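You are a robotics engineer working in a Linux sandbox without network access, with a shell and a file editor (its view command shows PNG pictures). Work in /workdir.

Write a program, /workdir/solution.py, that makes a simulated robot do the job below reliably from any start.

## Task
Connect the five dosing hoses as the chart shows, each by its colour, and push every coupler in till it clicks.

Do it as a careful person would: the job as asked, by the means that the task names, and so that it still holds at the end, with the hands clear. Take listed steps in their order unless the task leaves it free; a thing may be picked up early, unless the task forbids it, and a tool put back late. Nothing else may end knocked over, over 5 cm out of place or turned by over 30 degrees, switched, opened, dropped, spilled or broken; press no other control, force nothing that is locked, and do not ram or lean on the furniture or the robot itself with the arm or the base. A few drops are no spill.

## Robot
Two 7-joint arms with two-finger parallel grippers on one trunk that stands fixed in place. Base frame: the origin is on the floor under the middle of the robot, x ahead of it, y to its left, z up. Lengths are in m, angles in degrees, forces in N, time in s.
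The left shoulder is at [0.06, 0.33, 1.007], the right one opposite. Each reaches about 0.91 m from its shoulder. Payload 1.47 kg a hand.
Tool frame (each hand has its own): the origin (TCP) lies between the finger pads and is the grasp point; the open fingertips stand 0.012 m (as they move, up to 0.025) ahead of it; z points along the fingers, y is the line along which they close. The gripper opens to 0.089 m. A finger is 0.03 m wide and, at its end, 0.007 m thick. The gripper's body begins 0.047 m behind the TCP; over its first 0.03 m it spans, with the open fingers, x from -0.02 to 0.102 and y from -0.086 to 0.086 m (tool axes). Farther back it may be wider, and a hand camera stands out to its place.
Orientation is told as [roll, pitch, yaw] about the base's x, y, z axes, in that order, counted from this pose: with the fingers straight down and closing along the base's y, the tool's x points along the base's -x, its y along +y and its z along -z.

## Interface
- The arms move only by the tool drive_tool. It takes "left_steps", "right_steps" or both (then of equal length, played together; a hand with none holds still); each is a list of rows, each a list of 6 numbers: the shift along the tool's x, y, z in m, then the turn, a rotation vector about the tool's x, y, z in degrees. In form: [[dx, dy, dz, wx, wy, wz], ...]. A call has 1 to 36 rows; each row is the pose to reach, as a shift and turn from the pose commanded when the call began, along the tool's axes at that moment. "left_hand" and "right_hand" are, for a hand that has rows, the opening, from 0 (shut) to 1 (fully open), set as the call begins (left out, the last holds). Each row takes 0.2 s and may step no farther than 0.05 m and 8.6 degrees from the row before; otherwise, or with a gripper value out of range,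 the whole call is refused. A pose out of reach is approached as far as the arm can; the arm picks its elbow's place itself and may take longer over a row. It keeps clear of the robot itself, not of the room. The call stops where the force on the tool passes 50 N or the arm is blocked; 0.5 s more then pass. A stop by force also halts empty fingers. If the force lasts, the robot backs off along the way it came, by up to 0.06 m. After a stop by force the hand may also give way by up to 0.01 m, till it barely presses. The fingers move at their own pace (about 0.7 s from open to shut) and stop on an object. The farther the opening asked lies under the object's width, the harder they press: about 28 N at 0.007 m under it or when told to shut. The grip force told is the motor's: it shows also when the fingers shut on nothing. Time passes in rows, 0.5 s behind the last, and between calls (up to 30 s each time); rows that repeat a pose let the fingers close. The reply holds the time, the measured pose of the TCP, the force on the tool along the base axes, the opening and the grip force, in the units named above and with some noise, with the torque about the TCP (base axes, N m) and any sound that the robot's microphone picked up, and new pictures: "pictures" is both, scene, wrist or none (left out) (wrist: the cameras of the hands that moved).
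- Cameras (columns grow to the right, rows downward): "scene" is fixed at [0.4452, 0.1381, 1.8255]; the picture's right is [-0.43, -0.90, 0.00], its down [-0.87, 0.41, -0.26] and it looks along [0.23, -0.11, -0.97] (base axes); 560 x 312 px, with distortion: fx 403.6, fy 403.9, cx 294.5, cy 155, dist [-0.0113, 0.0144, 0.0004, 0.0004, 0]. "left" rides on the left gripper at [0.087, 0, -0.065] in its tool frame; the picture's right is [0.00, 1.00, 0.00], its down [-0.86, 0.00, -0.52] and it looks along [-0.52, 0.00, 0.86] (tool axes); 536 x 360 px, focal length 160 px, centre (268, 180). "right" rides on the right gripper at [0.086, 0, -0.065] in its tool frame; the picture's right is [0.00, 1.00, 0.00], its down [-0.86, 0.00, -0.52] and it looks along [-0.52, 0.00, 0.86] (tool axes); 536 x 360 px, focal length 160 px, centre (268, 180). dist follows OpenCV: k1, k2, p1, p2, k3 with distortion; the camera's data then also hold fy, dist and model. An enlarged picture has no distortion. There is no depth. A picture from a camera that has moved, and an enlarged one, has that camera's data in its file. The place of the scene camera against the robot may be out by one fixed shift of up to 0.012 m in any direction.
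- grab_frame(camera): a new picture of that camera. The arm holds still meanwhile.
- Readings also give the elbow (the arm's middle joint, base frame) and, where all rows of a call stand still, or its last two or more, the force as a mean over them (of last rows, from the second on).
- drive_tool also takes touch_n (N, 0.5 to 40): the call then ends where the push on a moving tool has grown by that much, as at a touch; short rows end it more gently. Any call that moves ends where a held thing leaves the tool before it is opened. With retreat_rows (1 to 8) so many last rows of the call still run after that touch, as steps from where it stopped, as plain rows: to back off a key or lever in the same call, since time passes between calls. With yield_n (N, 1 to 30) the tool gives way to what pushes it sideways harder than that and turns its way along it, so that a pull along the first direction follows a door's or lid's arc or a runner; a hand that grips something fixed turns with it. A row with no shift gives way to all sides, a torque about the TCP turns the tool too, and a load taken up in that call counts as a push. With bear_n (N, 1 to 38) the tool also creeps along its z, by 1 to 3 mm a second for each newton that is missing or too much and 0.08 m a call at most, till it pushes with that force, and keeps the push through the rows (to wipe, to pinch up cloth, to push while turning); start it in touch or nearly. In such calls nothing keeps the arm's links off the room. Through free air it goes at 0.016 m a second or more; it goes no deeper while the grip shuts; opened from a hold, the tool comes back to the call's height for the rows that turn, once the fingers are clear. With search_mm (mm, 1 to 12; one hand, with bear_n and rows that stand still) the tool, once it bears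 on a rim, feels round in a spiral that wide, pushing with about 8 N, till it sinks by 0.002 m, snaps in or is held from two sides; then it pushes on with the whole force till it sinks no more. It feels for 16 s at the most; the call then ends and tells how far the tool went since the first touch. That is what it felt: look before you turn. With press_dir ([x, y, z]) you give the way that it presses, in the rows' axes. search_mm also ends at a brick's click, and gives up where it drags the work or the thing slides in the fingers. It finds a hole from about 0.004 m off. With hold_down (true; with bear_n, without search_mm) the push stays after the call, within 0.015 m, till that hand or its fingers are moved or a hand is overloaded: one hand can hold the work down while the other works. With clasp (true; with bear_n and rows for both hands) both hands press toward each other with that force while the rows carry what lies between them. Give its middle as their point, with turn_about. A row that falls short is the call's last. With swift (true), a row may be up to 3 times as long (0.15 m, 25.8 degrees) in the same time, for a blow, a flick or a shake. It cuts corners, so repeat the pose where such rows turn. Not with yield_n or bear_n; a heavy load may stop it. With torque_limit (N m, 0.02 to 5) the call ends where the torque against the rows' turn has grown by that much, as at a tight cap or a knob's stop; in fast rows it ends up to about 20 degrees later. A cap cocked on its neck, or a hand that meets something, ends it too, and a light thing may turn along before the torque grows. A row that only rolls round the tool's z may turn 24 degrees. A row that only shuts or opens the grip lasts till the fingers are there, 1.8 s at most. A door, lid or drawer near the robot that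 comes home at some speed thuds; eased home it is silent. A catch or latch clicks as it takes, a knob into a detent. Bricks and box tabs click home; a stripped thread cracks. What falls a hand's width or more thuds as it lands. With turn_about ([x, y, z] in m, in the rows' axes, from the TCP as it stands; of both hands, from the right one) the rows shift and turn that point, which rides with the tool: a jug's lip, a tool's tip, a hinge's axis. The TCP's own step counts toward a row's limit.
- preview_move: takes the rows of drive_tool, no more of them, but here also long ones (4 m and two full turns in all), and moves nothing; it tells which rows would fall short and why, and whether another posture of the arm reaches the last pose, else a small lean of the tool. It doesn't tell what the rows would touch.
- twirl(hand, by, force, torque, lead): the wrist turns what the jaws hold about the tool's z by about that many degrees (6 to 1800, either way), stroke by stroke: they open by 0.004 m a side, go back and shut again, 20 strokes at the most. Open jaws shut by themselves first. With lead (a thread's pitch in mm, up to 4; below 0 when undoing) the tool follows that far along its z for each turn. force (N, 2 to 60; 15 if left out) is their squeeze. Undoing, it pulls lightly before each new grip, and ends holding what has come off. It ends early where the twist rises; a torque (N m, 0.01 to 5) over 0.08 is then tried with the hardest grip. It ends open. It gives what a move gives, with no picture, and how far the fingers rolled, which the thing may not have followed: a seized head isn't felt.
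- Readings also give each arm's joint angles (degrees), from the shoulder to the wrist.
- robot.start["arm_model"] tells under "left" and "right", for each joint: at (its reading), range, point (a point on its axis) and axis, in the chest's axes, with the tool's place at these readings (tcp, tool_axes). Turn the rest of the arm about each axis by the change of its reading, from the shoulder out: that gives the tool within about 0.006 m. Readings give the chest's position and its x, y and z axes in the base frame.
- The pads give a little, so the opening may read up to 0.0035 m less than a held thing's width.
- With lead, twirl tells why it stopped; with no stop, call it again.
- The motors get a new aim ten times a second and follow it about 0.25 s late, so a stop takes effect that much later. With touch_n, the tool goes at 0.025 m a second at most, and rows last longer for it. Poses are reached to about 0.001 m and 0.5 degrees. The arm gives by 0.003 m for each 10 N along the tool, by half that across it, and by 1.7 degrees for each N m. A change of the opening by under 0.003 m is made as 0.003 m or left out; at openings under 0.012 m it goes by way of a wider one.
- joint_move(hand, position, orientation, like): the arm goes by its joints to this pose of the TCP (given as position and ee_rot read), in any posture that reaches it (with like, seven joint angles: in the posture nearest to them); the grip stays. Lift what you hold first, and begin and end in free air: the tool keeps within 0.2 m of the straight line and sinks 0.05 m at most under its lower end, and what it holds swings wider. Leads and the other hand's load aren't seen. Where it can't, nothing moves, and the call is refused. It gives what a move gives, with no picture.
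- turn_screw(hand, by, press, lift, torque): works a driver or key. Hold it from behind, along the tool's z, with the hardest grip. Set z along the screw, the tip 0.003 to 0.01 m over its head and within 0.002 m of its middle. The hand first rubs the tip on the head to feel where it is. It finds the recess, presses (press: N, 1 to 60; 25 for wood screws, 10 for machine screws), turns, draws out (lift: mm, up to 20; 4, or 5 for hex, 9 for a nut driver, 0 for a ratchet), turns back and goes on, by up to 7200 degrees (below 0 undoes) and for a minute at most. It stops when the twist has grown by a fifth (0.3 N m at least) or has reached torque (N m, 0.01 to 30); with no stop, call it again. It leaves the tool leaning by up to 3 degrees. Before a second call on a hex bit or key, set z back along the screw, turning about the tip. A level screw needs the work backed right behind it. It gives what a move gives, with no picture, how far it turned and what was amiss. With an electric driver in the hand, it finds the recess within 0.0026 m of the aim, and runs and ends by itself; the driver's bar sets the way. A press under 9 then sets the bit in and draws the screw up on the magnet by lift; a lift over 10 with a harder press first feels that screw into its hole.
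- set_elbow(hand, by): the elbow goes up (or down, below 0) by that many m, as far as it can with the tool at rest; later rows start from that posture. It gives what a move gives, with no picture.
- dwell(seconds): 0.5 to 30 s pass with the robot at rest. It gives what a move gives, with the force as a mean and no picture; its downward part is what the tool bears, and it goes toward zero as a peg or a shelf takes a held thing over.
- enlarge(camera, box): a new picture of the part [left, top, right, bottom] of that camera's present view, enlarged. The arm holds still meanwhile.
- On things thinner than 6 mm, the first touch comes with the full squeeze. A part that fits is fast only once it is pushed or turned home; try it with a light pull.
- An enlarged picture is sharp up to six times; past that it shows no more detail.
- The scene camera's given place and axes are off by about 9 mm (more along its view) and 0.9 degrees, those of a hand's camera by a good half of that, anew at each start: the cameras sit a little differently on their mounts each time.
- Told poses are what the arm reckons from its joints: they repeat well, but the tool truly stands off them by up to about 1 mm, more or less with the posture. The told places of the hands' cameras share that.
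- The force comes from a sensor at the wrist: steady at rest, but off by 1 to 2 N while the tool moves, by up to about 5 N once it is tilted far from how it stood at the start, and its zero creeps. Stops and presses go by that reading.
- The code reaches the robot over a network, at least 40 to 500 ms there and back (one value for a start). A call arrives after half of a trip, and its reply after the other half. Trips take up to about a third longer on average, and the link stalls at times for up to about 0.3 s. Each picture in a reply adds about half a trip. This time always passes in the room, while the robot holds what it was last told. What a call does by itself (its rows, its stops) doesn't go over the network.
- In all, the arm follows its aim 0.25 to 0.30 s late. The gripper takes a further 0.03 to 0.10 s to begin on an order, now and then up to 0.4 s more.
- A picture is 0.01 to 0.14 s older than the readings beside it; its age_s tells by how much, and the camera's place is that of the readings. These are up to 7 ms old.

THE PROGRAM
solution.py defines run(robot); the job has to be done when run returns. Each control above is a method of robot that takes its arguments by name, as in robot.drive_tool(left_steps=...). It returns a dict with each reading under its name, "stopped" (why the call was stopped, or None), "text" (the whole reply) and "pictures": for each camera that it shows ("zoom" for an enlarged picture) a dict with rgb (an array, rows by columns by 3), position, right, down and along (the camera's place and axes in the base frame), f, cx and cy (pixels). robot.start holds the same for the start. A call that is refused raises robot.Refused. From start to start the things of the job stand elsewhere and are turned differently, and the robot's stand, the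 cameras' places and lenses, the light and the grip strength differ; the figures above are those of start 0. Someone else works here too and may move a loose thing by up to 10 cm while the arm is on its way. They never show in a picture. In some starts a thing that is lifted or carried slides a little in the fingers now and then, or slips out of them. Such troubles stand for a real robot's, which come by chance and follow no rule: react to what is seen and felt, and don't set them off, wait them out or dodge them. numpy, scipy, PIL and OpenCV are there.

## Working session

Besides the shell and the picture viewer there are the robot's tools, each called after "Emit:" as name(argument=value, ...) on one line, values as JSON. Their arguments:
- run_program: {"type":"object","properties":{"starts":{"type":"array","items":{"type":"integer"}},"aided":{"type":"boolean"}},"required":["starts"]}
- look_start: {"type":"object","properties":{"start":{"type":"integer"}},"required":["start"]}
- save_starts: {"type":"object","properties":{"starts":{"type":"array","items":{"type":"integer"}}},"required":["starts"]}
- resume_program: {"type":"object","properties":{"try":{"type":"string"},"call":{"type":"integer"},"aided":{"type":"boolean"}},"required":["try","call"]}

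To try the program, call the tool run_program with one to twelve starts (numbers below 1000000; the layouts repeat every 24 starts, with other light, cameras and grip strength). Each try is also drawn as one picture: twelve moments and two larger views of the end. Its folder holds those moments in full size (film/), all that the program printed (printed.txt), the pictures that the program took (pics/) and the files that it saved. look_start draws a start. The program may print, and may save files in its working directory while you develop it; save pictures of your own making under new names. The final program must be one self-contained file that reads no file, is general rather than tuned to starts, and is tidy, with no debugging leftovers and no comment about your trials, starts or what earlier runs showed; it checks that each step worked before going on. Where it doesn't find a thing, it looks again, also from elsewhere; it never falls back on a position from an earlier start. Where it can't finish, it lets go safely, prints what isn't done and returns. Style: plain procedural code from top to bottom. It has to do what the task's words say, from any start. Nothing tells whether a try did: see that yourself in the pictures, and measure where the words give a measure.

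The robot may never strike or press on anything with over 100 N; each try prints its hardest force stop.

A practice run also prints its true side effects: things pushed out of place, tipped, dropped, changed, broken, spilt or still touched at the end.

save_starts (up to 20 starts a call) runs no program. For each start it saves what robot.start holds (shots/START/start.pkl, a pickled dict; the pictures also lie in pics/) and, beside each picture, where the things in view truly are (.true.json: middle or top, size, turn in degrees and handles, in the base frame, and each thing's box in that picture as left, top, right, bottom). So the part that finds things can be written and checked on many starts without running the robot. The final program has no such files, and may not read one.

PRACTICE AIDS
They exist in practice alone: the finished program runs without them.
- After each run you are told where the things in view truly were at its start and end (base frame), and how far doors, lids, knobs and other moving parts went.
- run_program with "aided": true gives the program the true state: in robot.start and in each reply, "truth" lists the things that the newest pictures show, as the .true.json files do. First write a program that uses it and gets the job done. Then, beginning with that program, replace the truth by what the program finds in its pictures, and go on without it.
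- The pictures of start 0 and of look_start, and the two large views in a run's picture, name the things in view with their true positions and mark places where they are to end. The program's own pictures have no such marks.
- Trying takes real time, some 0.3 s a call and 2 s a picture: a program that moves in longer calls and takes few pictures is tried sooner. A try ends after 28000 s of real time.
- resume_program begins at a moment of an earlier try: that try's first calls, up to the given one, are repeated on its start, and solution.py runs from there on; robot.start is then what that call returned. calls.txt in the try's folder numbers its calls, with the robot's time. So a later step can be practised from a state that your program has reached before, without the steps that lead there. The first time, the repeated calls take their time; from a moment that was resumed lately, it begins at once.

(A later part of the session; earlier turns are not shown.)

```bash
cd /workdir; cat src/d_task.py src/e_act.py src/f_run.py
```

```text
# ---------------------------------------------------------------- looking round

def survey_station():
    """Each hand looks at the sockets from several sides, till the row is found and its camera is checked against it."""
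    pictures = []
    for hand in ('right', 'left'):
        use(hand)
        side = SIDE[hand]
        middle = S['foot'][1] + 0.57 if hand == 'left' else -0.2
        for shift in (0.0, 0.1, -0.1, None):
            if shift is None:
                raise RuntimeError('the sockets of the dosing station were not found')
            for x, y, z, pitch, roll in ((0.62, -0.06, 1.0, 0, -95), (0.62, -0.02, 1.0, 0, 85),
                                         (0.66, -0.03, 1.02, 25, 0), (0.6, -0.06, 0.96, 72, 0)):
                place = np.array([x, middle + side * (y + shift), z])
                travel(hand, place, facing(hand, place, pitch) @ turn(Z, -side * roll))
                pictures.append(wide_picture(hand, corrected=False))
            if locate_station(pictures):
                break
        if hand == 'right':
            survey_chart()
    return [remounted(picture, S['mount'][picture['hand']]) for picture in pictures]


def survey_chart():
    for y, back, zoom in ((0.25, 0.13, 1.6), (0.35, 0.15, 1.6), (0.12, 0.15, 1.6), (0.25, 0.2, 1.2)):
        place = S['foot'] + [-back, y, 0.24]
        travel('right', place, facing('right', place, 66))
        S['chart'] = read_chart(close_picture('right', S['foot'] + [0.22, y, 0.19], zoom))
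        if S['chart']:
            return
    raise RuntimeError('the chart could not be read')


def survey_cans():
    """Finds the sockets of both cans, each in two pictures that agree; returns the pictures."""
    use('left')
    pictures, seen = [], {colour: [] for colour in CAN_COLOURS}
    for x, y in ((-0.10, 0.74), (-0.17, 0.72), (-0.12, 0.62), (-0.12, 0.84), (-0.05, 0.70), (-0.21, 0.80)):
        place = S['foot'] + [x, y, 0.30]
        travel('left', place, facing('left', place, 25))
        pictures.append(wide_picture('left'))
        for i, colour in enumerate(CAN_COLOURS):
            spot = can_socket(pictures[-1], colour) if colour in seen else None
            if spot is not None and any(np.linalg.norm(spot - other) < 0.004 for other in seen[colour]):
                S['sockets'][i] = (spot + min(seen.pop(colour), key=lambda other: np.linalg.norm(spot - other))) / 2
            elif spot is not None:
                seen[colour].append(spot)
        if not seen:
            break
    return pictures


def survey_hoses(pictures):
    """Notes for each socket roughly where the coupler lies that belongs there, and the length of each hose."""
    for colour, pair in S['chart'].items():
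        lying = [spot for spot in coupler_spots(pictures, colour) if abs(spot[2] - S['foot'][2] - FLAT_RADIUS) < 0.008]
        ends = lying[:1] + [spot for spot in lying if np.linalg.norm(spot - lying[0]) > 0.15][:1]
        S['length'][colour] = np.linalg.norm(ends[0] - ends[1]) - 0.046 if len(ends) == 2 else 0.3
        ends = sorted(ends, key=lambda spot: -spot[1]) or [S['foot'] + [-0.1, 0.4, FLAT_RADIUS]]
        S['guess'].update(zip(pair, (ends[0], ends[-1])))


def handier(*points):
    """The hand that has less far to reach."""
    def reach(hand):
        return np.linalg.norm(np.subtract(points, S['chest'] + S['arm_model'][hand]['point'][0]), axis=1).max()
    return min(SIDE, key=reach)


def vantage(hand, point, back, aside, up, pitch):
    """Takes the hand to a clear place in front of a point, from where its camera looks down at it."""
    start = np.array([min(point[0], S['foot'][0] + 0.02) - back, point[1] + aside, max(point[2], S['foot'][2]) + up])
    places = start + np.outer(np.arange(12), 0.02 * Z)
    frames = np.array([facing(hand, place, pitch) for place in places])
    good = (inverse(hand, places, frames)[1] < 0.6) & (np.min(hand_clearance(places, frames, PICK_GAP), 0) > 0.04)
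    travel(hand, places[good.argmax()], frames[good.argmax()])


def look_at(hand, point, views):
    """Wide and enlarged pictures of a place from several sides."""
    use(hand)
    wide, close = [], []
    for view in views:
        vantage(hand, point, *view)
        wide.append(wide_picture(hand))
        close.append(close_picture(hand, point, 3.5))
    return wide, close


def find_coupler(hand, colour, guess):
    """Looks for a loose coupler near a guess, then along the table; returns its pose and the wide pictures of it."""
    front, above = ((0.17, -0.07, 0.10, 26), (0.11, 0.07, 0.16, 22)), ((0.13, -0.07, 0.16, 22), (0.02, 0.04, 0.22, 20))
    stations = sorted((S['foot'] + [-0.07, y, 0.02] for y in np.arange(0.03, 0.9, 0.2)), key=lambda p: abs(p[1] - guess[1]))
    looks = [(hand, guess, front), (hand, guess, above)] + [(handier(point), point, above) for point in stations]
    tried = [guess]
    while looks:
        hand, point, views = looks.pop(0)
        wide, close = look_at(hand, point, views)
        spots = sorted(coupler_spots(wide, colour), key=lambda spot: np.linalg.norm(spot - point))
        for spot in spots[:8]:
            near = np.linalg.norm(spot - point) < 0.08 and all(in_view(picture, spot, 60) for picture in close)
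            coupler = measure_coupler(close if near else wide, colour, spot)
            if near and coupler['match'] > 0.68 and could_be_loose(coupler['centre']):
                return coupler, wide
            if coupler['match'] > 0.6 and len(tried) < 8 and np.linalg.norm(spot - tried, axis=1).min() > 0.03:
                tried.append(spot)
                looks.insert(0, (hand if abs(spot[1] - point[1]) < 0.15 else handier(spot), spot, front))
                if not near:
                    break
    raise RuntimeError('no loose %s coupler was found' % colour)


# ---------------------------------------------------------------- taking a coupler

def crowding(points, pictures, colour):
    """For rows of points, how many lie on a hose or coupler of another colour in every picture."""
    others = [np.any([colour_mask(picture, hues) for other, hues in HUES.items() if other != colour], 0)
              for picture in pictures]
    return np.min([sample(np.float32(mask), project(picture, points)) for mask, picture in zip(others, pictures)], 0).sum(-1)


def plan_grip(hand, coupler, pictures, colour, leans):
    """The best way to take a coupler by its hexagon: tool axes, how far the fingertips pass its axis, and a cost."""
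    centre, axis = coupler['centre'], coupler['axis']
    sides = turn(axis, np.arange(0, 360, 7.5)) @ axes_along(axis)[:, 0]
    options = [(grip_frame(axis, side, lean), lean) for side in sides[sides[:, 2] > -0.25] for lean in leans]
    frames, leans = (np.array(column) for column in zip(*options))
    depths, rooms = np.full(len(frames), np.nan), np.zeros(len(frames))
    for depth in np.arange(0.009, -0.0025, -0.001):
        todo = np.flatnonzero(np.isnan(depths))
        places = grip_place(coupler, frames[todo], depth)
        table, things = hand_clearance(places, frames[todo], PICK_GAP)
        things = np.minimum(things, hand_clearance(places - 0.03 * frames[todo, :, 2], frames[todo], PICK_GAP)[1])
        fits = (table > 0.0003) & (things > 0.002)
        depths[todo[fits]], rooms[todo[fits]] = depth, things[fits]
    if np.isnan(depths).all():
        return dict(cost=np.inf)
    frames, leans, rooms, depths = (values[np.isfinite(depths)] for values in (frames, leans, rooms, depths))
    places = grip_place(coupler, frames, depths[:, None])
    joints, strain = inverse(hand, places, frames)
    strain = np.maximum(strain, inverse(hand, places - 0.05 * frames[:, :, 2], frames)[1])
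    swept = np.array(np.meshgrid([-0.014, 0, 0.014], [-0.018, -0.012, 0.012, 0.018], [0.023, 0.018, 0.01, 0, -0.015, -0.03]))
    in_way = crowding(places[:, None] + swept.reshape(3, -1).T @ frames.transpose(0, 2, 1), pictures, colour)
    swing = np.array([swing_between(frame, grip_frame(-Z, -X, lean)) for frame, lean in zip(frames, leans)])
    costs = (strain + np.abs(leans - 10) / 30 + 2.5 * (1 - depths / 0.009) ** 2 + np.clip(1 - rooms / 0.008, 0, 1)
             + np.minimum(0.25 * in_way, 2) + swing / 250 + 0.5 * (np.abs(joints[:, 5]) < 12)
             + 9 * (arm_clearance(hand, joints, PICK_GAP) < -0.002))
    for place, frame in S['tried']:
        costs += (np.linalg.norm(place - centre) < 0.01) * (angle_between(frames[:, :, 2], frame[:, 2]) < 10)
    best = costs.argmin()
    return dict(hand=hand, frame=frames[best], depth=depths[best], cost=costs[best])


def grip_place(coupler, frames, depth):
    return coupler['centre'] - GRIP_OFFSET * coupler['axis'] - (FINGER_END - depth) * frames[..., 2]


def refit(hand, colour, coupler, trust_axes, shifts, turns):
    """Checks the pose of a coupler in one more enlarged picture."""
    view = coupler_patch(close_picture(hand, coupler['centre'], 3), coupler['centre'], colour)
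    return fit_outline([view], coupler['centre'], coupler['axes'], trust_axes, shifts, turns)


def seen_from(pose, coupler):
    place, frame = pose
    return dict(centre=frame.T @ (coupler['centre'] - place), axes=frame.T @ coupler['axes'], axis=frame.T @ coupler['axis'])


def held_coupler(hand):
    """The held coupler's pose in the room."""
    (place, frame), held = tool_pose(hand), S['held'][hand]
    return dict(centre=place + frame @ held['centre'], axes=frame @ held['axes'], axis=frame @ held['axis'])


def check_hold(hand, colour):
    """Feels that the coupler is still between the fingers and sees how it sits there."""
    if not 0.013 < S['now'][hand + '_finger_gap'] < 0.0205:
        raise RuntimeError('the %s coupler is not between the fingers' % colour)
    coupler = refit(hand, colour, held_coupler(hand), tool_pose(hand)[1], [0.003, 0.001, 0.002], [1, 8, 1])
    if coupler['match'] < 0.5:
        raise RuntimeError('the %s coupler does not sit in the fingers as it should' % colour)
    S['held'][hand] = seen_from(tool_pose(hand), coupler)


def take(grip, colour, coupler):
    """Shuts the fingers on the hexagon of a coupler and lifts it."""
    hand, frame = grip['hand'], grip['frame']
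    use(hand)
    if abs(S['now'][hand + '_finger_gap'] - PICK_GAP) > 0.002:
        set_gap(hand, PICK_GAP)
    ready = grip_place(coupler, frame, grip['depth']) - 0.05 * frame[:, 2]
    travel(hand, ready, frame)
    again = settled(refit(hand, colour, coupler, np.eye(3), [0.002, 0.002, 0.001], [2, 2, 2]))
    if again['match'] < 0.55 or np.linalg.norm(again['centre'] - coupler['centre']) > 0.008:
        raise RuntimeError('the %s coupler no longer lies where it was' % colour)
    place = grip_place(again, frame, grip['depth'])
    S['tried'].append((coupler['centre'], frame))
    glide(hand, place - 0.022 * frame[:, 2], frame)
    glide(hand, place + 0.001 * frame[:, 2], frame, stride=0.003, touch_n=3)
    if (place - tool_pose(hand)[0]) @ frame[:, 2] > grip['depth'] + 0.005:
        glide(hand, ready)
        raise RuntimeError('the fingers met something beside the %s coupler' % colour)
    if not 0.014 < set_gap(hand, 0) < 0.0205:
        let_go(hand)
        raise RuntimeError('the fingers missed the %s coupler' % colour)
    S['held'][hand] = seen_from(tool_pose(hand), again)
    S['held'][hand]['centre'][1] = 0
    lift(hand, 0.03)
    check_hold(hand, colour)


def settled(coupler):
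    """A coupler that is seen to lie on the table lies level."""
    if abs(coupler['axis'][2]) > 0.15 or coupler['centre'][2] > S['foot'][2] + FLAT_RADIUS + 0.002:
        return coupler
    axes = Rot.align_vectors([unit(coupler['axis'] * [1, 1, 0])], [coupler['axis']])[0].as_matrix() @ coupler['axes']
    return dict(coupler, axes=axes, axis=axes[:, 2])


def lift(hand, height):
    if glide(hand, tool_pose(hand)[0] + height * Z, stride=0.005, touch_n=8)['stopped']:
        raise RuntimeError('the coupler did not come up freely')


def let_go(hand):
    set_gap(hand, RELEASE_GAP)
    S['held'].pop(hand, None)
    place, frame = tool_pose(hand)
    glide(hand, place - 0.04 * frame[:, 2] + 0.005 * Z, stride=0.02)


def put_down(hand, colour, pictures, draw):
    """Lays the held coupler, turned as it was taken, on a clear part of the table's front; returns where.

    A loose hose is only ever drawn after its coupler, never pushed toward the edge."""
    (taken, frame), held = S['tried'][-1], S['held'][hand]
    axis = frame @ held['axis']
    loose = open_ends(colour) == 2
    y = held_coupler(hand)['centre'][1] + draw * np.sign(axis[1]) if loose else taken[1]
    low, high = S['foot'][1] + TABLE[:, 1]
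    rest = S['foot'][2] + FLAT_RADIUS + (NOSE_END - FLAT_RADIUS) * abs(axis[2])
    spots = np.array([[S['foot'][0] - back, along, rest] for back in np.arange(0.09, 0.155, 0.01)
                      for along in np.clip(y + np.arange(-0.1, 0.101, 0.02), low + 0.04, high - 0.04)])
    places = spots - frame @ held['centre']
    frames = np.tile(frame, (len(places), 1, 1))
    around = np.array(np.meshgrid(*[np.arange(-0.024, 0.025, 0.004)] * 2, [S['foot'][2] + 0.004 - rest])).reshape(3, -1).T
    costs = (inverse(hand, places + 0.03 * Z, frames)[1] + np.abs(spots[:, 1] - y) / 0.04
             + np.clip(1 - hand_clearance(places, frames, RELEASE_GAP)[1] / 0.015, 0, None) * 3
             + np.minimum(crowding(spots[:, None] + around, pictures, colour) / 6, 2))
    best = costs.argmin()
    travel(hand, places[best] + 0.03 * Z, frame, stray=0.04)
    glide(hand, places[best] - 0.006 * Z, stride=0.003, touch_n=3)
    let_go(hand)
    return spots[best]


# ---------------------------------------------------------------- plugging it in

def plug_frame(hand, socket):
    """Tool axes that set the held coupler upright, the hand coming from the front where it has room."""
    held = S['held'][hand]
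    ahead = unit(Z - held['axis'][2] * held['axis'])
    in_hand = np.array([held['axis'], ahead, np.cross(held['axis'], ahead)])
    headings = np.arange(-45, 46, 5.0)
    frames = turn(Z, headings) @ np.column_stack([-Z, X, -Y]) @ in_hand
    places = socket + NOSE_END * Z - frames @ held['centre']
    room = np.min(hand_clearance(places, frames, RELEASE_GAP), 0)
    costs = inverse(hand, places, frames)[1] + 0.4 * (headings / 45) ** 2 + np.clip(1 - room / 0.015, 0, None) * 3
    if not np.isfinite(costs.min()):
        raise RuntimeError('the %s hand does not reach the socket' % hand)
    return frames[costs.argmin()]


def carry(hand, index):
    """Takes the held coupler low along the front of the station, sets it upright, and stops short of its socket."""
    socket, held = S['sockets'][index], S['held'][hand]
    frame, start, now = plug_frame(hand, socket), held_coupler(hand), tool_pose(hand)
    side = np.sign(start['centre'][1] - socket[1] - 0.2 * start['axis'][1])
    stop = socket + [-0.045, 0.04 * side, NOSE_END + (0.022 if index < len(CAN_COLOURS) else 0.012)]
    lane = np.array([np.clip(start['centre'][0], socket[0] - 0.13, socket[0] - 0.065), *stop[1:]])
    frames = np.array([between(now, (now[0], frame), share)[1] for share in (0.65, 0.5, 0.35, 0.8)])
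    places = lane - frames @ held['centre']
    best = (inverse(hand, places, frames)[1] + [0, 0.2, 0.4, 0.4]).argmin()
    travel(hand, places[best], frames[best], stray=0.03)
    travel(hand, stop - frame @ held['centre'], frame, stray=0.02)


def sight_socket(hand, index):
    """Finds the socket once more from where the hand waits; tells how far it lay from where it was thought to be."""
    known = S['sockets'][index].copy()
    picture = close_picture(hand, known, 2.5)
    pixels = socket_pixels(picture, known[2], known[:2] - 0.02, known[:2] + 0.02)
    spots = [spot for spot in on_level(picture, pixels[:, :2], known[2]) if np.linalg.norm(spot - known) < 0.006]
    if spots:
        return min(spots, key=lambda spot: np.linalg.norm(spot - known))
    if index >= len(CAN_COLOURS):
        return known
    spot = can_socket(wide_picture(hand), list(CAN_COLOURS)[index])
    S['sockets'][index] = np.nan if spot is None else spot
    if spot is None:
        raise RuntimeError('the can is no longer where it was')
    return None


def press_home(hand, force, search):
    """Pushes the coupler straight down; true if it was heard to click."""
    reply = note(S['robot'].drive_tool(**{hand + '_steps': [[0.0] * 6] * 3}, bear_n=force, search_mm=search,
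                                       press_dir=(tool_pose(hand)[1].T @ -Z).tolist()))
    return any(line.startswith('heard') and ('snap' in line or 'click' in line) for line in reply['text'].split('\n'))


def holds(hand):
    """Tries the coupler with a light pull."""
    start = tool_pose(hand)[0]
    reply = glide(hand, start + 0.007 * Z, stride=0.001, touch_n=4)
    return bool(reply['stopped']) and tool_pose(hand)[0][2] - start[2] < 0.004


def set_nose(hand, socket):
    """Brings the nose to the socket along the camera's line of sight, the one way in which its place is least sure."""
    held, frame = S['held'][hand], plug_frame(hand, socket)
    tip = held['centre'] + NOSE_END * held['axis']
    picture, pose = S['lens'][hand]
    sight = frame @ (tip - pose[1].T @ (picture['position'] - pose[0]))
    place, way = socket - frame @ tip, sight / -sight[2]
    glide(hand, place - 0.009 * way, frame, stride=0.02)
    glide(hand, place + 0.004 * way, frame, stride=0.0015, touch_n=2.5)


def plug_in(hand, colour, index):
    for _ in range(3):
        carry(hand, index)
        socket = sight_socket(hand, index)
        if socket is not None:
            break
    else:
        raise RuntimeError('the can does not stay in its place')
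    for force, search in ((26, 4), (30, 7), (34, 10)):
        check_hold(hand, colour)
        if not well_held(S['held'][hand], -0.002):
            raise RuntimeError('the %s coupler has slid in the fingers' % colour)
        set_nose(hand, socket)
        if press_home(hand, force, search) and holds(hand):
            S['plugged'][index] = colour
            S['sockets'][index, :2] = held_coupler(hand)['centre'][:2]
            return let_go(hand)
        lift(hand, socket[2] + NOSE_END + 0.012 - held_coupler(hand)['centre'][2])
    raise RuntimeError('the %s coupler did not click in' % colour)


def fingers_short(held):
    """How far the fingers end short of the front of the hexagon."""
    return (held['centre'] - [-0.015, 0, FINGER_END]) @ held['axis'] + BODY_FRONT


def well_held(held, depth):
    """Whether the fingers pass the coupler's axis by that much and leave its nose free to go all the way in."""
    passed = (FINGER_END * Z - held['centre']) @ np.cross(Y, held['axis'])
    return passed > depth and 0.001 < fingers_short(held) < 0.02 and -0.05 < held['axis'][2] < 0.65


# ---------------------------------------------------------------- the job

def first_socket(colour):
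    """The socket to begin with: the one for which the rest of the hose is drawn after, not pushed ahead."""
    def cost(index, other, side):
        rest = S['sockets'][index, 1] + side * 0.78 * S['length'][colour]
        low, high = S['foot'][1] + TABLE[:, 1]
        shove, overhang = max(0, side * (rest - S['guess'][other][1])), max(0, low + 0.05 - rest, rest - high + 0.05)
        return shove + 3 * overhang + 0.8 * max(0, S['guess'][index][0] - S['foot'][0] + 0.11)

    left, right = S['chart'][colour]
    return left if cost(left, right, -1) < cost(right, left, 1) else right


def open_ends(colour):
    return sum(index not in S['plugged'] for index in S['chart'][colour])


def best_grip(hands, *wishes):
    return min((plan_grip(hand, *wishes) for hand in hands), key=lambda grip: grip['cost'], default=dict(cost=np.inf))


def connect_end(colour):
    """One try at the next end of a hose: it is plugged in, or laid where it can be taken better."""
    pair = S['chart'][colour]
    if np.isnan(S['sockets'][pair]).any():
        survey_cans()
    if np.isnan(S['sockets'][pair]).any():
        raise RuntimeError('the can for the %s hose was not found' % colour)
    free = [index for index in pair if index not in S['plugged']]
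    drawing = len(free) == 2 and S['stuck'] in free
    index = free[0] if len(free) == 1 else sum(pair) - S['stuck'] if drawing else first_socket(colour)
    coupler, pictures = find_coupler(handier(S['guess'][index], S['sockets'][index]), colour, S['guess'][index])
    if len(free) == 2 and abs(coupler['axis'][1]) > 0.5:
        index = pair[int(coupler['axis'][1] < 0)]
    coupler, socket, other = settled(coupler), S['sockets'][index], sum(pair) - index
    S['guess'][index], S['stuck'] = coupler['centre'], None

    able = [hand for hand in SIDE if inverse(hand, socket + [-0.02, 0, 0.04], facing(hand, socket, 80))[1] < 1]
    grip = best_grip(able, coupler, pictures, colour, (10, 16, 22, 28))
    direct = grip['cost'] < 5 and grip['depth'] > 0.0025 and not drawing
    if not direct:
        grip = best_grip(SIDE, coupler, pictures, colour, range(-30, 41, 10))
    if grip['cost'] > 9:
        S['stuck'] = index
        raise RuntimeError('the fingers have no room at the %s coupler' % colour)
    hand = grip['hand']
    try:
        take(grip, colour, coupler)
        if not direct or not well_held(S['held'][hand], 0.001):
            S['guess'][index] = put_down(hand, colour, pictures, 0.15 if drawing else 0.02)
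            if drawing:
                S['guess'][other] = S['guess'][other] + S['guess'][index] - coupler['centre']
            return
        plug_in(hand, colour, index)
    except RuntimeError:
        if hand in S['held'] and set_gap(hand, 0) > 0.004:
            S['guess'][index] = put_down(hand, colour, pictures, 0.08)
        elif hand in S['held']:
            S['guess'][index] = np.r_[tool_pose(hand)[0][:2], S['foot'][2] + FLAT_RADIUS]
            let_go(hand)
        raise
    way = unit((S['guess'][other] - socket) * [1, 1, 0])
    S['guess'][other] = np.r_[(socket + 0.8 * S['length'][colour] * way)[:2], S['foot'][2] + 0.02]


def begin(robot):
    S.clear()
    S.update(robot=robot, now=dict(robot.start), arm_model=robot.start['arm_model'], plugged={}, cast={}, lens={},
             chest=np.array(robot.start['chest position']), sockets=np.full((10, 3), np.nan), held={}, guess={},
             length={}, tried=[], stuck=None, mount={hand: np.zeros(6) for hand in SIDE})


def connect_hose(colour):
    for _ in range(7):
        if not open_ends(colour):
            return
        try:
            connect_end(colour)
        except RuntimeError as trouble:
            print('%s hose: %s' % (colour, trouble))


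def run(robot):
    begin(robot)
    try:
        pictures = survey_station()
        survey_hoses(pictures + survey_cans())
        for colour in sorted(S['chart'], key=lambda colour: sum(S['guess'][i][0] for i in S['chart'][colour])):
            connect_hose(colour)
    except RuntimeError as trouble:
        print('Stopped: %s' % trouble)
    for hand in SIDE:
        park(hand)
    print(S['plugged'])
```

```bash
cd /workdir; cat dev/hook.py dev/aid.py dev/lib.py dev/mk.sh dev/show.sh dev/fake.py dev/t16.py; ls runs | tail -30
```

```text
# ======== development hooks
import pickle, time, traceback, builtins
np.set_printoptions(precision=4, suppress=True, linewidth=220)
LOG = open('log.txt', 'w')
DATA = []
def log(*a):
    builtins.print('%6.1f' % S.get('now', {}).get('clock', 0), *a, file=LOG); LOG.flush()
def slim(p):
    return {k: v for k, v in p.items() if k != 'hsv'}
class Spy:
    def __init__(s, r): s.r = r; s.start = r.start; s.Refused = r.Refused; s.n = 0
    def __getattr__(s, name):
        def call(**kw):
            s.n += 1
            try: r = getattr(s.r, name)(**kw)
            except s.r.Refused as e:
                log('#%d' % s.n, name, 'REFUSED', e); raise
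            if r.get('truth'): S['truth'] = r['truth']
            if name in ('grab_frame', 'enlarge'): log('#%d' % s.n, name, kw.get('box', '')); return r
            h = kw.get('hand') or ('left' if 'left_steps' in kw else 'right')
            opt = {k: (round(v, 2) if isinstance(v, float) else v) for k, v in kw.items() if k in ('touch_n', 'bear_n', 'search_mm', 'left_hand', 'right_hand')}
            ex = [l[:90] for l in r['text'].split('\n') if l.startswith('heard') or 'first touch' in l]
            dq = '' if 'like' not in kw else 'dq %d' % np.abs(np.array(kw['like']) - r[h + '_joint angles']).max()
            log('#%d' % s.n, name[:5], h[0], opt or '', r[h + '_position'], np.round(r[h + '_joint angles']).astype(int), dq, 'F', r[h + '_ft_force'], 'gap', r[h + '_finger_gap'], (r['stopped'] or '')[:100], ex or '')
            return r
        return call
def true_couplers(colour):
    T = S.get('truth') or []
    ends = [np.array(c) for t in T if t['name'] == colour + ' dosing hose' for c in t.get('corners', [])]
    out = []
    for t in T:
        if t['name'] == colour + ' coupler':
            c = np.array(t['centre']); e = [x for x in ends if abs(np.linalg.norm(x - c) - 0.023) < 0.002]
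            out.append(dict(centre=c, tilt=t.get('tilt'), axis=unit(c - e[0]) if e else None))
    return out
def keep(kind, **kw):
    DATA.append(dict(kind=kind, truth=S.get('truth'), state={k: S.get(k) for k in ('foot', 'mount')} | dict(sockets=S['sockets'].copy(), plugged=dict(S['plugged'])), **kw))
def dump():
    def pack(v):
            return {k: (cv2.imencode('.png', x)[1] if k == 'rgb' else pack(x)) for k, x in v.items() if k not in ('hsv', 'truth_')}
        if isinstance(v, (list, tuple)): return [pack(x) for x in v]
        return v
    pickle.dump(pack(DATA), open('data.pkl', 'wb'))
SHOTS = []
def draw(view, fit, label, s=2):
    im = cv2.resize(view['rgb'][:, :, ::-1], None, fx=s, fy=s, interpolation=cv2.INTER_CUBIC)
    for part, c in ((BODY, (255, 0, 255)), (FERRULE, (255, 255, 0)), (NOSE, (0, 160, 255))):
        p = ((project(view, fit['centre'] + part @ fit['axes'].T) + 0.5) * s - 0.5)
        cv2.polylines(im, [cv2.convexHull(np.round(p * 8).astype(np.int32))], True, c, 1, shift=3)
    im = im[70:330, 70:330].copy()
    cv2.putText(im, '%s %.2f' % (label, likeness(view, fit['centre'], fit['axes'])), (3, 14), 0, 0.5, (0, 255, 255))
    return im
def vs_truth(colour, c):
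    T = true_couplers(colour)
    if not T: return ''
    t = min(T, key=lambda t: np.linalg.norm(t['centre'] - c['centre']))
    return 'err %s tilt %.0f/%s %s' % (np.round((c['centre'] - t['centre']) * 1000, 1), angle_between(c['axis'], -Z), t['tilt'], '' if t['axis'] is None else 'ang %.0f' % angle_between(t['axis'], c['axis']))
def wrap(name, after=None, before=None):
    f = globals()[name]
    def g(*a, **k):
        if before: before(*a, **k)
        r = f(*a, **k)
        if after: after(r, *a, **k)
        return r
    globals()[name] = g
def _measured(r, pictures, colour, centre):
    log('  measure', colour, r['centre'], r['axis'].round(2), 'match %.2f' % r['match'], vs_truth(colour, r))
    for p in pictures: SHOTS.append(draw(coupler_patch(p, r['centre'], colour), r, '#%d m' % S['robot'].n))
def _refit(r, hand, colour, coupler, *a):
    keep('refit', picture=S['lastclose'], colour=colour, prior=coupler, fit=r, held=hand in S['held'], pose=tool_pose(hand))
    log('  refit', 'held' if hand in S['held'] else 'free', 'moved', np.round(tool_pose(hand)[1].T @ (r['centre'] - coupler['centre']) * 1000, 1), 'turned %.1f' % angle_between(r['axis'], coupler['axis']), 'match %.2f' % r['match'], vs_truth(colour, r))
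    SHOTS.append(draw(coupler_patch(S['lastclose'], r['centre'], colour), r, '#%d r' % S['robot'].n))
def _close(r, *a): S['lastclose'] = r
wrap('close_picture', _close)
wrap('measure_coupler', _measured)
wrap('refit', _refit)
wrap('coupler_spots', lambda r, p, c: log('  spots', c, len(r), np.round(r[:5], 3).tolist()))
wrap('look_at', lambda r, hand, point, views: keep('look', wide=r[0], close=r[1], guess=point, colour=S.get('colour')) if KEEP else None)
wrap('plan_grip', lambda r, hand, c, p, col, leans: log('  grip', hand, 'cost %.2f' % r['cost'], *(['depth %.3f' % r['depth'], 'lean %.0f' % (90 - angle_between(r['frame'][:, 2], c['axis'])), 'z', r['frame'][:, 2].round(2)] if 'depth' in r else [])))
wrap('check_hold', lambda r, hand, c: log('  held', S['held'][hand]['centre'], 'lean %.1f' % (90 - angle_between(Z, S['held'][hand]['axis'])), 'short %.4f' % fingers_short(S['held'][hand])))
wrap('sight_socket', lambda r, hand, i: log('  socket', i, r, 'was', S['sockets'][i]))
wrap('connect_end', before=lambda c: S.update(colour=c) or log('=== END', c, S['plugged'], [S['guess'][i].round(3).tolist() for i in S['chart'][c]]))
wrap('let_go', lambda r, hand: log('  let go', S['plugged']))
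def print(*a):
    builtins.print(*a); log('!!!', *a)
wrap('put_down', lambda r, *a: log('  put down at', r), lambda *a: log('  putting down', traceback.format_exc().split('\n')[-2]))
wrap('survey_hoses', lambda r, p: log('survey', S['foot'], S['sockets'][:2].ravel(), S['mount'], S['length'], S['chart']))
KEEP = True
_run = run
def run(robot):
    try: _run(Spy(robot))
    except Exception:
        log(traceback.format_exc()); builtins.print(traceback.format_exc()[-200:])
    for k in range(0, len(SHOTS), 30):
        ims = SHOTS[k:k + 30]; ims += [np.zeros_like(ims[0])] * (-len(ims) % 6)
        cv2.imwrite('fits%d.png' % (k // 30), np.vstack([np.hstack(ims[i:i + 6]) for i in range(0, len(ims), 6)]))
    dump()
def true_held(hand, colour):
    place, frame = tool_pose(hand)
    T = true_couplers(colour)
    if not T: return None
    t = min(T, key=lambda t: np.linalg.norm(t['centre'] - place))
    if np.linalg.norm(t['centre'] - place) > 0.05: return None
    a = np.radians(np.arange(-30, 60, 0.25)); U = np.column_stack([-np.cos(a), 0 * a, np.sin(a)]); W = U @ frame.T
    cost = ((angle_between(W, -Z) - t['tilt']) / 0.7) ** 2 + (0 if t['axis'] is None else (angle_between(W, t['axis']) / 3) ** 2) + (angle_between(U, S['held'][hand]['axis']) / 8) ** 2
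    u = U[cost.argmin()]; c = frame.T @ (t['centre'] - place)
    return dict(centre=c, axis=u, axes=np.column_stack([np.cross(Y, u), Y, u]))
def check_hold(hand, colour):
    if not 0.013 < S['now'][hand + '_finger_gap'] < 0.0205:
        raise RuntimeError('the %s coupler is not between the fingers' % colour)
    pic = close_picture(hand, held_coupler(hand)['centre'], 4)
    t = true_held(hand, colour); was = S['held'][hand]
    keep('held', picture=pic, pose=tool_pose(hand), true=t, prior=was, colour=colour, gap=S['now'][hand + '_finger_gap'])
    if t is not None: S['held'][hand] = t
    lean = lambda h: 90 - angle_between(Z, h['axis'])
    log('  held', 'TRUE' if t else 'none', S['held'][hand]['centre'], 'lean %.1f' % lean(S['held'][hand]), 'was', was['centre'], '%.1f' % lean(was), 'short %.4f' % fingers_short(S['held'][hand]))
for _f in ('a_head','b_move','c_see','d_task','e_act','f_run'):
    import os
    if os.path.exists(f'/workdir/src/{_f}.py'): exec(compile(open(f'/workdir/src/{_f}.py').read(),f'/workdir/src/{_f}.py','exec'))
import pickle,time,json,glob,sys
np.set_printoptions(precision=4,suppress=True,linewidth=200)
def truth0(st):
    T={}
    for f in glob.glob(f'/workdir/shots/{st%24}/pics/*.true.json'):
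        for t in json.load(open(f))['things']: T[(t['name'],tuple(t.get('centre',[])))]=t
    return list(T.values())
def loadpic(path,cast=None):
    d=json.load(open(path+'.json')); d={k:(np.array(v) if isinstance(v,list) else v) for k,v in d.items()}
    d['rgb']=cv2.imread(path+'.png')[:,:,::-1].copy(); d['cast']=colour_cast(d['rgb']) if cast is None else cast; return d
def draw(view,fit,s=2):
    im=cv2.resize(view['rgb'][:,:,::-1],None,fx=s,fy=s,interpolation=cv2.INTER_CUBIC)
    cs,_=cv2.findContours(cv2.resize(view['mask'].astype(np.uint8),None,fx=s,fy=s,interpolation=0),cv2.RETR_LIST,cv2.CHAIN_APPROX_NONE)
    cv2.drawContours(im,cs,-1,(255,255,255),1)
    for part,c in ((BODY,(255,0,255)),(FERRULE,(255,255,0)),(NOSE,(0,160,255))):
        p=((project(view,fit['centre']+part@fit['axes'].T)+0.5)*s-0.5)
        cv2.polylines(im,[cv2.convexHull(np.round(p*8).astype(np.int32))],True,c,1,shift=3)
    cv2.putText(im,'%.2f'%likeness(view,fit['centre'],fit['axes']),(3,14),0,0.5,(0,255,255))
    return im
def grid(ims,cols,out):
    ims=list(ims)
    while len(ims)%cols: ims.append(np.zeros_like(ims[0]))
    cv2.imwrite(out,np.vstack([np.hstack(ims[i:i+cols]) for i in range(0,len(ims),cols)]))
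def loaddata(run):
    def un(v):
        if isinstance(v,dict): return {k:(cv2.imdecode(x,1) if k=='rgb' else un(x)) for k,x in v.items()}
        if isinstance(v,list): return [un(x) for x in v]
        return v
    return un(pickle.load(open(f'/workdir/runs/{run}/data.pkl','rb')))
def restore(d):
    S.clear(); S.update(d['state'])
#!/bin/bash
cd /workdir; cat src/a_head.py src/b_move.py src/c_see.py src/d_task.py src/e_act.py src/f_run.py "$@" > solution.py; python3 -c "import ast;ast.parse(open('solution.py').read())"
#!/bin/bash
# show.sh run from to
awk -v a=$2 -v b=$3 '$1+0>=a && $1+0<=b' /workdir/runs/$1/log.txt | grep -v "grab_frame\|enlarge\|let go" | sed -e 's/stopped in row [0-9]* ([a-z]* hand)://' -e 's/the force on the tool changed by as much as was asked.*/TOUCH/' -e 's/it sank and bears again, or is held from two sides[^[]*/SANK /' -e 's/  */ /g' | cut -c1-190
# a kinematic stand-in for the robot, to check motion planning offline
class Fake:
    class Refused(Exception): pass
    def __init__(s, st=0):
        s.start=pickle.load(open(f'/workdir/shots/{st}/start.pkl','rb')); s.verbose=True
    def reply(s,h,q):
        p,R=forward(h,q)[:2]
        r={h+'_position':p[0].tolist(),h+'_ee_rot':Rot.from_matrix(R[0]@TOOL_DOWN).as_euler('xyz',degrees=True).tolist(),h+'_joint angles':list(q),'stopped':None,'text':''}
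        return r
    def joint_move(s,hand,position,orientation,like):
        if s.verbose: print('   jm',hand,np.round(position,3),np.round(like).astype(int),'room %.3f'%arm_clearance(hand,np.linspace(S['now'][hand+'_joint angles'],like,15),S['now'][hand+'_finger_gap']).min())
        s.hops=getattr(s,'hops',0)+1
        return s.reply(hand,like)
    def drive_tool(s,**kw):
        h='left' if 'left_steps' in kw else 'right'; row=np.array(kw[h+'_steps'][-1]); p,R=tool_pose(h)
        q,st=inverse(h,p+R@row[:3],R@Rot.from_rotvec(row[3:],degrees=True).as_matrix())
        if s.verbose: print('   dr',h,np.round(p+R@row[:3],3),np.round(q[0]).astype(int),st)
        r=s.reply(h,q[0])
        if h+'_hand' in kw: r[h+'_finger_gap']=max(0.0185,kw[h+'_hand']*0.089)
        return r
def setup(st=0,dy=0.0):
    begin(Fake(st)); S['foot']=np.array([0.73,-0.415+dy,0.74]); S['sockets'][2:]=S['foot']+FIXED_SOCKETS
    S['sockets'][:2]=[[0.758,0.404+dy,0.896],[0.72,0.258+dy,0.896]]
    S['chart']={'yellow': [0, 2], 'blue': [1, 4], 'red': [3, 6], 'purple': [5, 7], 'green': [8, 9]}
exec(open('dev/lib.py').read()); exec(open('dev/fake.py').read())
crowding=lambda points,p,c: np.zeros(len(points))
for st,dy in ((0,0),(8,-0.1),(11,0),(21,-0.09),(12,0.11)):
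    setup(st,dy); T=truth0(st)
    for c in HUES:
        e=sorted([np.array(t['centre']) for t in T if t['name']==c+' coupler'],key=lambda p:-p[1])
        S['guess'].update(zip(S['chart'][c],e)); S['length'][c]=np.linalg.norm(e[0]-e[1])-0.046
        i=first_socket(c); k=S['chart'][c].index(i); ax=Y*(1-2*k)
        cp=dict(centre=e[k],axis=ax,axes=axes_along(ax)); socket=S['sockets'][i]
        able = [hand for hand in SIDE if inverse(hand, socket + [-0.02, 0, 0.04], facing(hand, socket, 80))[1] < 1]
        t=time.time(); G=[plan_grip(h,cp,None,c,(10,16,22,28)) for h in able]
        print(st,c,i,e[k],handier(e[k],socket),[(g.get('hand'),round(g['cost'],2),round(g.get('depth',-1),3),g['frame'][:,2].round(2).tolist() if 'frame' in g else None) for g in G],round(time.time()-t,1))
003_start0
004_start0
005_start0
006_start0
007_start0
008_start0
008_start15
008_start23
008_start9
009_start11
009_start13
009_start6
009_start8
010_start13
010_start6
010_start8
011_start0
011_start8
012_start0
012_start8
013_start0
013_start11
013_start12
013_start8
014_start8
```

View /workdir/start0/pics/000_scene.png

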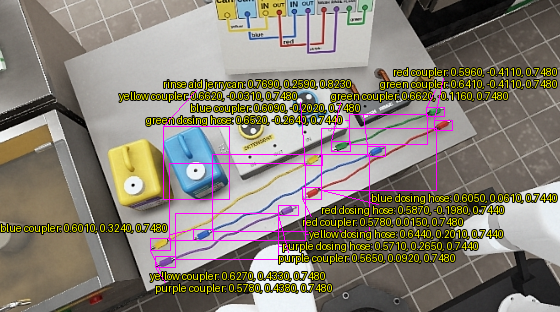

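```bash
cd /workdir; grep '!!!\|=== END' runs/013_start0/log.txt | cut -c1-200; dev/show.sh 013_start0 60 135 | head -90
```

```text
  51.9 === END purple {} [[0.578, 0.437, 0.752], [0.565, 0.096, 0.75]]
 108.9 === END purple {7: 'purple'} [[0.681, -0.044, 0.76], [0.565, 0.093, 0.747]]
 183.1 !!! purple hose: the coupler did not come up freely
 183.1 === END purple {7: 'purple'} [[0.64, -0.071, 0.761], [0.565, 0.093, 0.747]]
 231.4 === END red {7: 'purple', 5: 'purple'} [[0.579, 0.013, 0.75], [0.596, -0.412, 0.749]]
 289.8 === END red {7: 'purple', 5: 'purple', 3: 'red'} [[0.579, 0.015, 0.747], [0.645, -0.239, 0.76]]
 342.3 === END blue {7: 'purple', 5: 'purple', 3: 'red', 6: 'red'} [[0.602, 0.322, 0.751], [0.609, -0.2, 0.75]]
 399.3 !!! blue hose: the can is no longer where it was
 399.3 === END blue {7: 'purple', 5: 'purple', 3: 'red', 6: 'red'} [[0.6, 0.298, 0.748], [0.609, -0.2, 0.75]]
 453.6 !!! blue hose: the can is no longer where it was
 453.6 === END blue {7: 'purple', 5: 'purple', 3: 'red', 6: 'red'} [[0.6, 0.298, 0.748], [0.609, -0.2, 0.75]]
 509.9 !!! blue hose: the can is no longer where it was
 509.9 === END blue {7: 'purple', 5: 'purple', 3: 'red', 6: 'red'} [[0.6, 0.298, 0.749], [0.609, -0.2, 0.75]]
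 550.9 === END blue {7: 'purple', 5: 'purple', 3: 'red', 6: 'red'} [[0.6, 0.318, 0.748], [0.609, -0.2, 0.75]]
 596.1 !!! blue hose: the can is no longer where it was
 596.1 === END blue {7: 'purple', 5: 'purple', 3: 'red', 6: 'red'} [[0.6, 0.298, 0.748], [0.609, -0.2, 0.75]]
 635.9 === END blue {7: 'purple', 5: 'purple', 3: 'red', 6: 'red'} [[0.6, 0.317, 0.748], [0.609, -0.2, 0.75]]
 681.6 !!! blue hose: the can is no longer where it was
 681.6 === END yellow {7: 'purple', 5: 'purple', 3: 'red', 6: 'red'} [[0.629, 0.432, 0.751], [0.662, -0.029, 0.751]]
 729.7 !!! yellow hose: the can is no longer where it was
 729.7 === END yellow {7: 'purple', 5: 'purple', 3: 'red', 6: 'red'} [[0.64, 0.444, 0.749], [0.662, -0.029, 0.751]]
 786.8 !!! yellow hose: the can is no longer where it was
 786.8 === END yellow {7: 'purple', 5: 'purple', 3: 'red', 6: 'red'} [[0.63, 0.444, 0.748], [0.662, -0.029, 0.751]]
 833.1 !!! yellow hose: the left arm met something: stopped (left hand): the force on the tool passed its limit at 59 N (the readings are from after the stop); the commanded pose is now the measured o
 833.1 === END yellow {7: 'purple', 5: 'purple', 3: 'red', 6: 'red'} [[0.625, 0.43, 0.756], [0.662, -0.029, 0.751]]
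 890.7 !!! yellow hose: the yellow coupler no longer lies where it was
 890.7 === END yellow {7: 'purple', 5: 'purple', 3: 'red', 6: 'red'} [[0.665, 0.377, 0.748], [0.662, -0.029, 0.751]]
 927.4 === END yellow {7: 'purple', 5: 'purple', 3: 'red', 6: 'red'} [[0.665, 0.377, 0.748], [0.62, 0.363, 0.748]]
 961.3 === END yellow {7: 'purple', 5: 'purple', 3: 'red', 6: 'red'} [[0.665, 0.377, 0.748], [0.6, 0.363, 0.748]]
1068.0 !!! yellow hose: the yellow coupler did not click in
1068.0 === END green {7: 'purple', 5: 'purple', 3: 'red', 6: 'red'} [[0.663, -0.118, 0.751], [0.641, -0.413, 0.749]]
1120.2 === END green {7: 'purple', 5: 'purple', 3: 'red', 6: 'red', 9: 'green'} [[0.686, -0.221, 0.76], [0.641, -0.411, 0.748]]
1145.9 !!! green hose: the fingers have no room at the green coupler
1145.9 === END green {7: 'purple', 5: 'purple', 3: 'red', 6: 'red', 9: 'green'} [[0.712, -0.218, 0.808], [0.641, -0.411, 0.748]]
1157.0 !!! green hose: the fingers have no room at the green coupler
1157.0 === END green {7: 'purple', 5: 'purple', 3: 'red', 6: 'red', 9: 'green'} [[0.712, -0.218, 0.809], [0.641, -0.411, 0.748]]
1167.3 !!! green hose: the fingers have no room at the green coupler
1167.3 === END green {7: 'purple', 5: 'purple', 3: 'red', 6: 'red', 9: 'green'} [[0.712, -0.218, 0.809], [0.641, -0.411, 0.748]]
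1177.6 !!! green hose: the fingers have no room at the green coupler
1177.6 === END green {7: 'purple', 5: 'purple', 3: 'red', 6: 'red', 9: 'green'} [[0.712, -0.218, 0.81], [0.641, -0.411, 0.748]]
1188.7 !!! green hose: the fingers have no room at the green coupler
1188.7 === END green {7: 'purple', 5: 'purple', 3: 'red', 6: 'red', 9: 'green'} [[0.712, -0.218, 0.809], [0.641, -0.411, 0.748]]
1199.9 !!! green hose: the fingers have no room at the green coupler
1207.0 !!! {7: 'purple', 5: 'purple', 3: 'red', 6: 'red', 9: 'green'}
 61.7 #30 joint r [0.4556, 0.1668, 0.91] [ 49 21 2 107 -2 30 1] dq 2 F [0.4, -0.6, 0.0] gap 0.0889 
 65.2 spots purple 1 [[0.563, 0.096, 0.752]]
 65.2 measure purple [0.565 0.0925 0.7469] [ 0.01 -1. -0.07] match 0.90 err [-0. 0.5 -1.1] tilt 86/90 ang 4
 65.2 grip right cost 1.60 depth 0.003 lean 10 z [ 0. -0.17 -0.98]
 65.2 #33 drive r {'right_hand': 0.28} [0.4557, 0.1662, 0.91] [ 49 21 2 107 -2 30 1] F [0.4, -0.9, 0.0] gap 0.0244 
 69.6 #34 joint r [0.5654, 0.1141, 0.8179] [ 44 58 0 52 -7 77 -45] dq 1 F [0.0, 0.0, 0.4] gap 0.0244 
 72.2 refit free moved [-1. -0.4 0.4] turned 2.4 match 0.89 err [-0.4 -0.5 -1.4] tilt 88/90 ang 2
 72.2 #36 drive r [0.5638, 0.1082, 0.7895] [ 44 59 0 56 -8 72 -44] F [0.1, 0.4, 0.0] gap 0.0244 
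 74.8 #37 drive r {'touch_n': 3} [0.5648, 0.1038, 0.7682] [ 43 60 0 58 -8 70 -44] F [-0.1, 0.4, 0.1] gap 0.0244 
 77.5 #38 drive r {'right_hand': 0.0} [0.5654, 0.1047, 0.7713] [ 43 59 0 58 -8 70 -44] F [-0.5, -0.2, 4.0] gap 0.0172 
 79.2 #39 drive r {'touch_n': 8} [0.5648, 0.1038, 0.7978] [ 43 57 0 57 -8 73 -44] F [-0.1, 0.4, -0.3] gap 0.0172 
 81.7 held TRUE [-0.0077 0.0001 0.0245] lean 10.0 was [-0.0088 0. 0.0266] 9.9 short 0.0057
 81.7 #41 joint r [0.5633, 0.019, 0.8224] [ 36 33 1 98 -11 44 -38] dq 0 F [0.3, -0.4, 0.0] gap 0.0172 
 84.8 #42 joint r [0.5745, -0.0662, 0.8219] [ 25 22 2 122 -15 16 -31] dq 0 F [0.2, -0.3, -0.2] gap 0.0172 
 86.8 #43 joint r [0.5851, -0.2379, 0.8455] [ -1 22 2 147 -22 -42 -17] dq 0 F [1.8, -1.4, -0.3] gap 0.0172 
 89.1 #44 joint r [0.6624, -0.2362, 0.8364] [ -9 56 24 125 2 -79 -20] dq 23 F [1.8, -1.6, -0.6] gap 0.0172 
 91.2 socket 7 [ 0.73 -0.2749 0.7857] was [ 0.73 -0.2749 0.7857]
 91.2 held TRUE [-0.0074 0.0009 0.0242] lean 8.7 was [-0.0077 0.0001 0.0245] 10.0 short 0.0054
 91.2 #47 drive r [0.7019, -0.2779, 0.8328] [-13 58 20 118 -3 -74 -17] F [1.8, -1.4, -0.4] gap 0.0172 
 94.8 #48 drive r {'touch_n': 2.5} [0.7075, -0.2755, 0.8227] [-12 61 20 115 -4 -74 -17] F [1.5, -1.5, 0.1] gap 0.0172 TOUCH
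 98.1 #49 drive r {'bear_n': 26, 'search_mm': 4} [0.7066, -0.2769, 0.8066] [-11 67 18 110 -8 -79 -17] F [2.3, -1.5, -0.1] gap 0.0167 SANK ['the right tool went since the first touch: [-0.000
 103.0 #50 drive r {'touch_n': 4} [0.7068, -0.2769, 0.8068] [-11 67 18 110 -8 -79 -17] F [1.6, -1.7, -1.7] gap 0.0167 TOUCH
 105.1 #51 drive r {'right_hand': 0.34} [0.7068, -0.2769, 0.8068] [-11 67 18 110 -8 -79 -17] F [2.0, -1.8, -0.1] gap 0.0297 
 106.8 #52 drive r [0.6668, -0.2813, 0.8153] [-12 63 18 120 -8 -85 -17] F [1.9, -1.5, -0.1] gap 0.0297 
 108.9 === END purple {7: 'purple'} [[0.681, -0.044, 0.76], [0.565, 0.093, 0.747]]
 108.9 #53 joint r [0.589, -0.1984, 0.8376] [ 3 23 9 146 -4 -39 -8] dq 0 F [1.1, -1.0, -0.1] gap 0.0297 
 111.2 #54 joint r [0.5111, -0.1144, 0.8606] [ 24 4 1 143 -1 6 0] dq 1 F [0.7, -0.8, -0.4] gap 0.0297 
 113.6 #57 joint r [0.5711, 0.0259, 0.9198] [ 34 18 1 109 -1 30 1] dq 1 F [0.5, -1.2, -0.3] gap 0.0297 
 117.3 spots purple 2 [[0.62, -0.072, 0.764], [0.695, -0.176, 0.863]]
 117.3 measure purple [ 0.6191 -0.071 0.7601] [-0.31 0.57 -0.76] match 0.80 err [ 0.1 -0. -0.9] tilt 40/46 ang 6
 117.3 #60 joint r [0.449, -0.1425, 0.8645] [ 28 -8 -2 157 -1 6 0] dq 2 F [0.8, -1.0, -0.3] gap 0.0297 
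 121.3 #63 joint r [0.5096, -0.0036, 0.9236] [ 33 6 3 125 0 26 0] dq 3 F [0.4, -0.8, -0.1] gap 0.0297 
 125.8 spots purple 1 [[0.619, -0.072, 0.763]]
 125.8 measure purple [ 0.6192 -0.0708 0.7608] [-0.3 0.6 -0.74] match 0.85 err [ 0.2 0.2 -0.2] tilt 42/46 ang 5
 125.8 grip left cost 0.33 depth 0.009 lean 10 z [ 0.59 -0.33 -0.74]
 125.8 grip right cost 0.35 depth 0.009 lean 10 z [ 0.87 0.16 -0.46]
 125.8 #66 joint r [0.3809, -0.519, 1.0597] [-31 -33 0 136 0 62 0] dq 0 F [0.6, 0.0, 0.2] gap 0.0297 
 132.0 #67 drive l {'left_hand': 0.28} [0.3799, 0.5201, 1.0602] [-30 -33 -1 136 0 62 0] F [-0.2, -0.1, 0.4] gap 0.0249 
 134.1 #68 joint l [0.4816, 0.2328, 0.938] [ 17 -19 -5 151 6 24 -10] dq 0 F [-0.1, 0.4, 0.1] gap 0.0249 
```

```bash
cd /workdir; cat dev/y1.py; ls runs/013_start0 runs/014_start8; cat dev/t27.py
```

```text
np.set_printoptions(precision=4, suppress=True, linewidth=220)
def run(robot):
    begin(robot); hand='left'
    def show(tag):
        r=robot.enlarge(camera=hand, box=[201,178,335,268])
        T=[t for t in r['truth'] if t['name']=='red coupler' and t['centre'][0]>0.7]
        print(tag, S['now'][hand+'_position'], S['now'][hand+'_ee_rot'], S['now'][hand+'_ft_force'], S['now'][hand+'_moment'], [(t['centre'],t.get('tilt')) for t in T])
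    show('start')
    for k in range(6):
        glide(hand, tool_pose(hand)[0]+0.002*Z); show('up')
runs/013_start0:
calls.txt
data.pkl
film
film.png
fits0.png
fits1.png
fits2.png
log.txt
pics
printed.txt
solution.py

runs/014_start8:
calls.txt
film
film.png
pics
printed.txt
solution.py
exec(open('dev/lib.py').read()); S['tried']=[]
def unpackd(v):
    if isinstance(v,dict): return {k:(cv2.imdecode(x,1) if k=='rgb' else unpackd(x)) for k,x in v.items()}
    if isinstance(v,list): return [unpackd(x) for x in v]
    return v
lean=lambda a: np.degrees(np.arctan2(a[2],-a[0]))
if sys.argv[1]=='held':
  H=pickle.load(open('dev/held.pkl','rb'))
  for sd,sa in ((0.001,2),(0.003,7)):
    rng=np.random.default_rng(1); out=[]; t0=time.time()
    for k,d in enumerate(H):
        p,R=d['pose']; t=d['true']
        if k==88: continue
        c=t['centre']*[1,0,1]+rng.normal(size=3)*[sd,0,sd]; A=turn(Y,rng.normal()*sa)@t['axes']
        f=fit_edges([d['picture']],d['colour'],placed(p+R@c,R@A),R,[0.002,0.0008,0.002],[1.2,4,2])
        h=seen_from((p,R),f); tip=h['centre']+NOSE_END*h['axis']-t['centre']-NOSE_END*t['axis']
        out.append(np.r_[(h['centre']-t['centre'])*1e3,lean(h['axis'])-lean(t['axis']),np.degrees(h['axis'][1]),tip*1e3,f['edges'],f['match']])
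    E=np.array(out); bad=abs(E[:,3]-0.3)>2.5
    print('bad',bad.sum(),E[bad][:,[3,8,9]].round(1).tolist(),'\nmed',np.median(E,0).round(2),'mad',(1.48*np.median(abs(E-np.median(E,0)),0)).round(2),'low good',np.sort(E[~bad,8])[:6].round(1),np.sort(E[~bad,9])[:6].round(2),(time.time()-t0)/len(H),flush=True)
else:
    L=unpackd(pickle.load(open('dev/free.pkl','rb'))); out=[]; t0=time.time()
    for k,d in enumerate(L):
        t=d['true']; c=measure_coupler(d['close'],d['colour'],t['centre']-0.003*t['axis'])
        out.append(np.r_[(c['centre']-t['centre'])*1e3,angle_between(c['axis'],-Z)-t['tilt'],angle_between(c['axis'],t['axis']),c['edges'],c['match']])
    E=np.array(out); bad=E[:,4]>4; print('free',E[bad].round(2),np.median(E[~bad],0).round(2),E[~bad].std(0).round(2),np.sort(E[~bad,5])[:5],np.sort(E[~bad,6])[:5],(time.time()-t0)/len(L))
```

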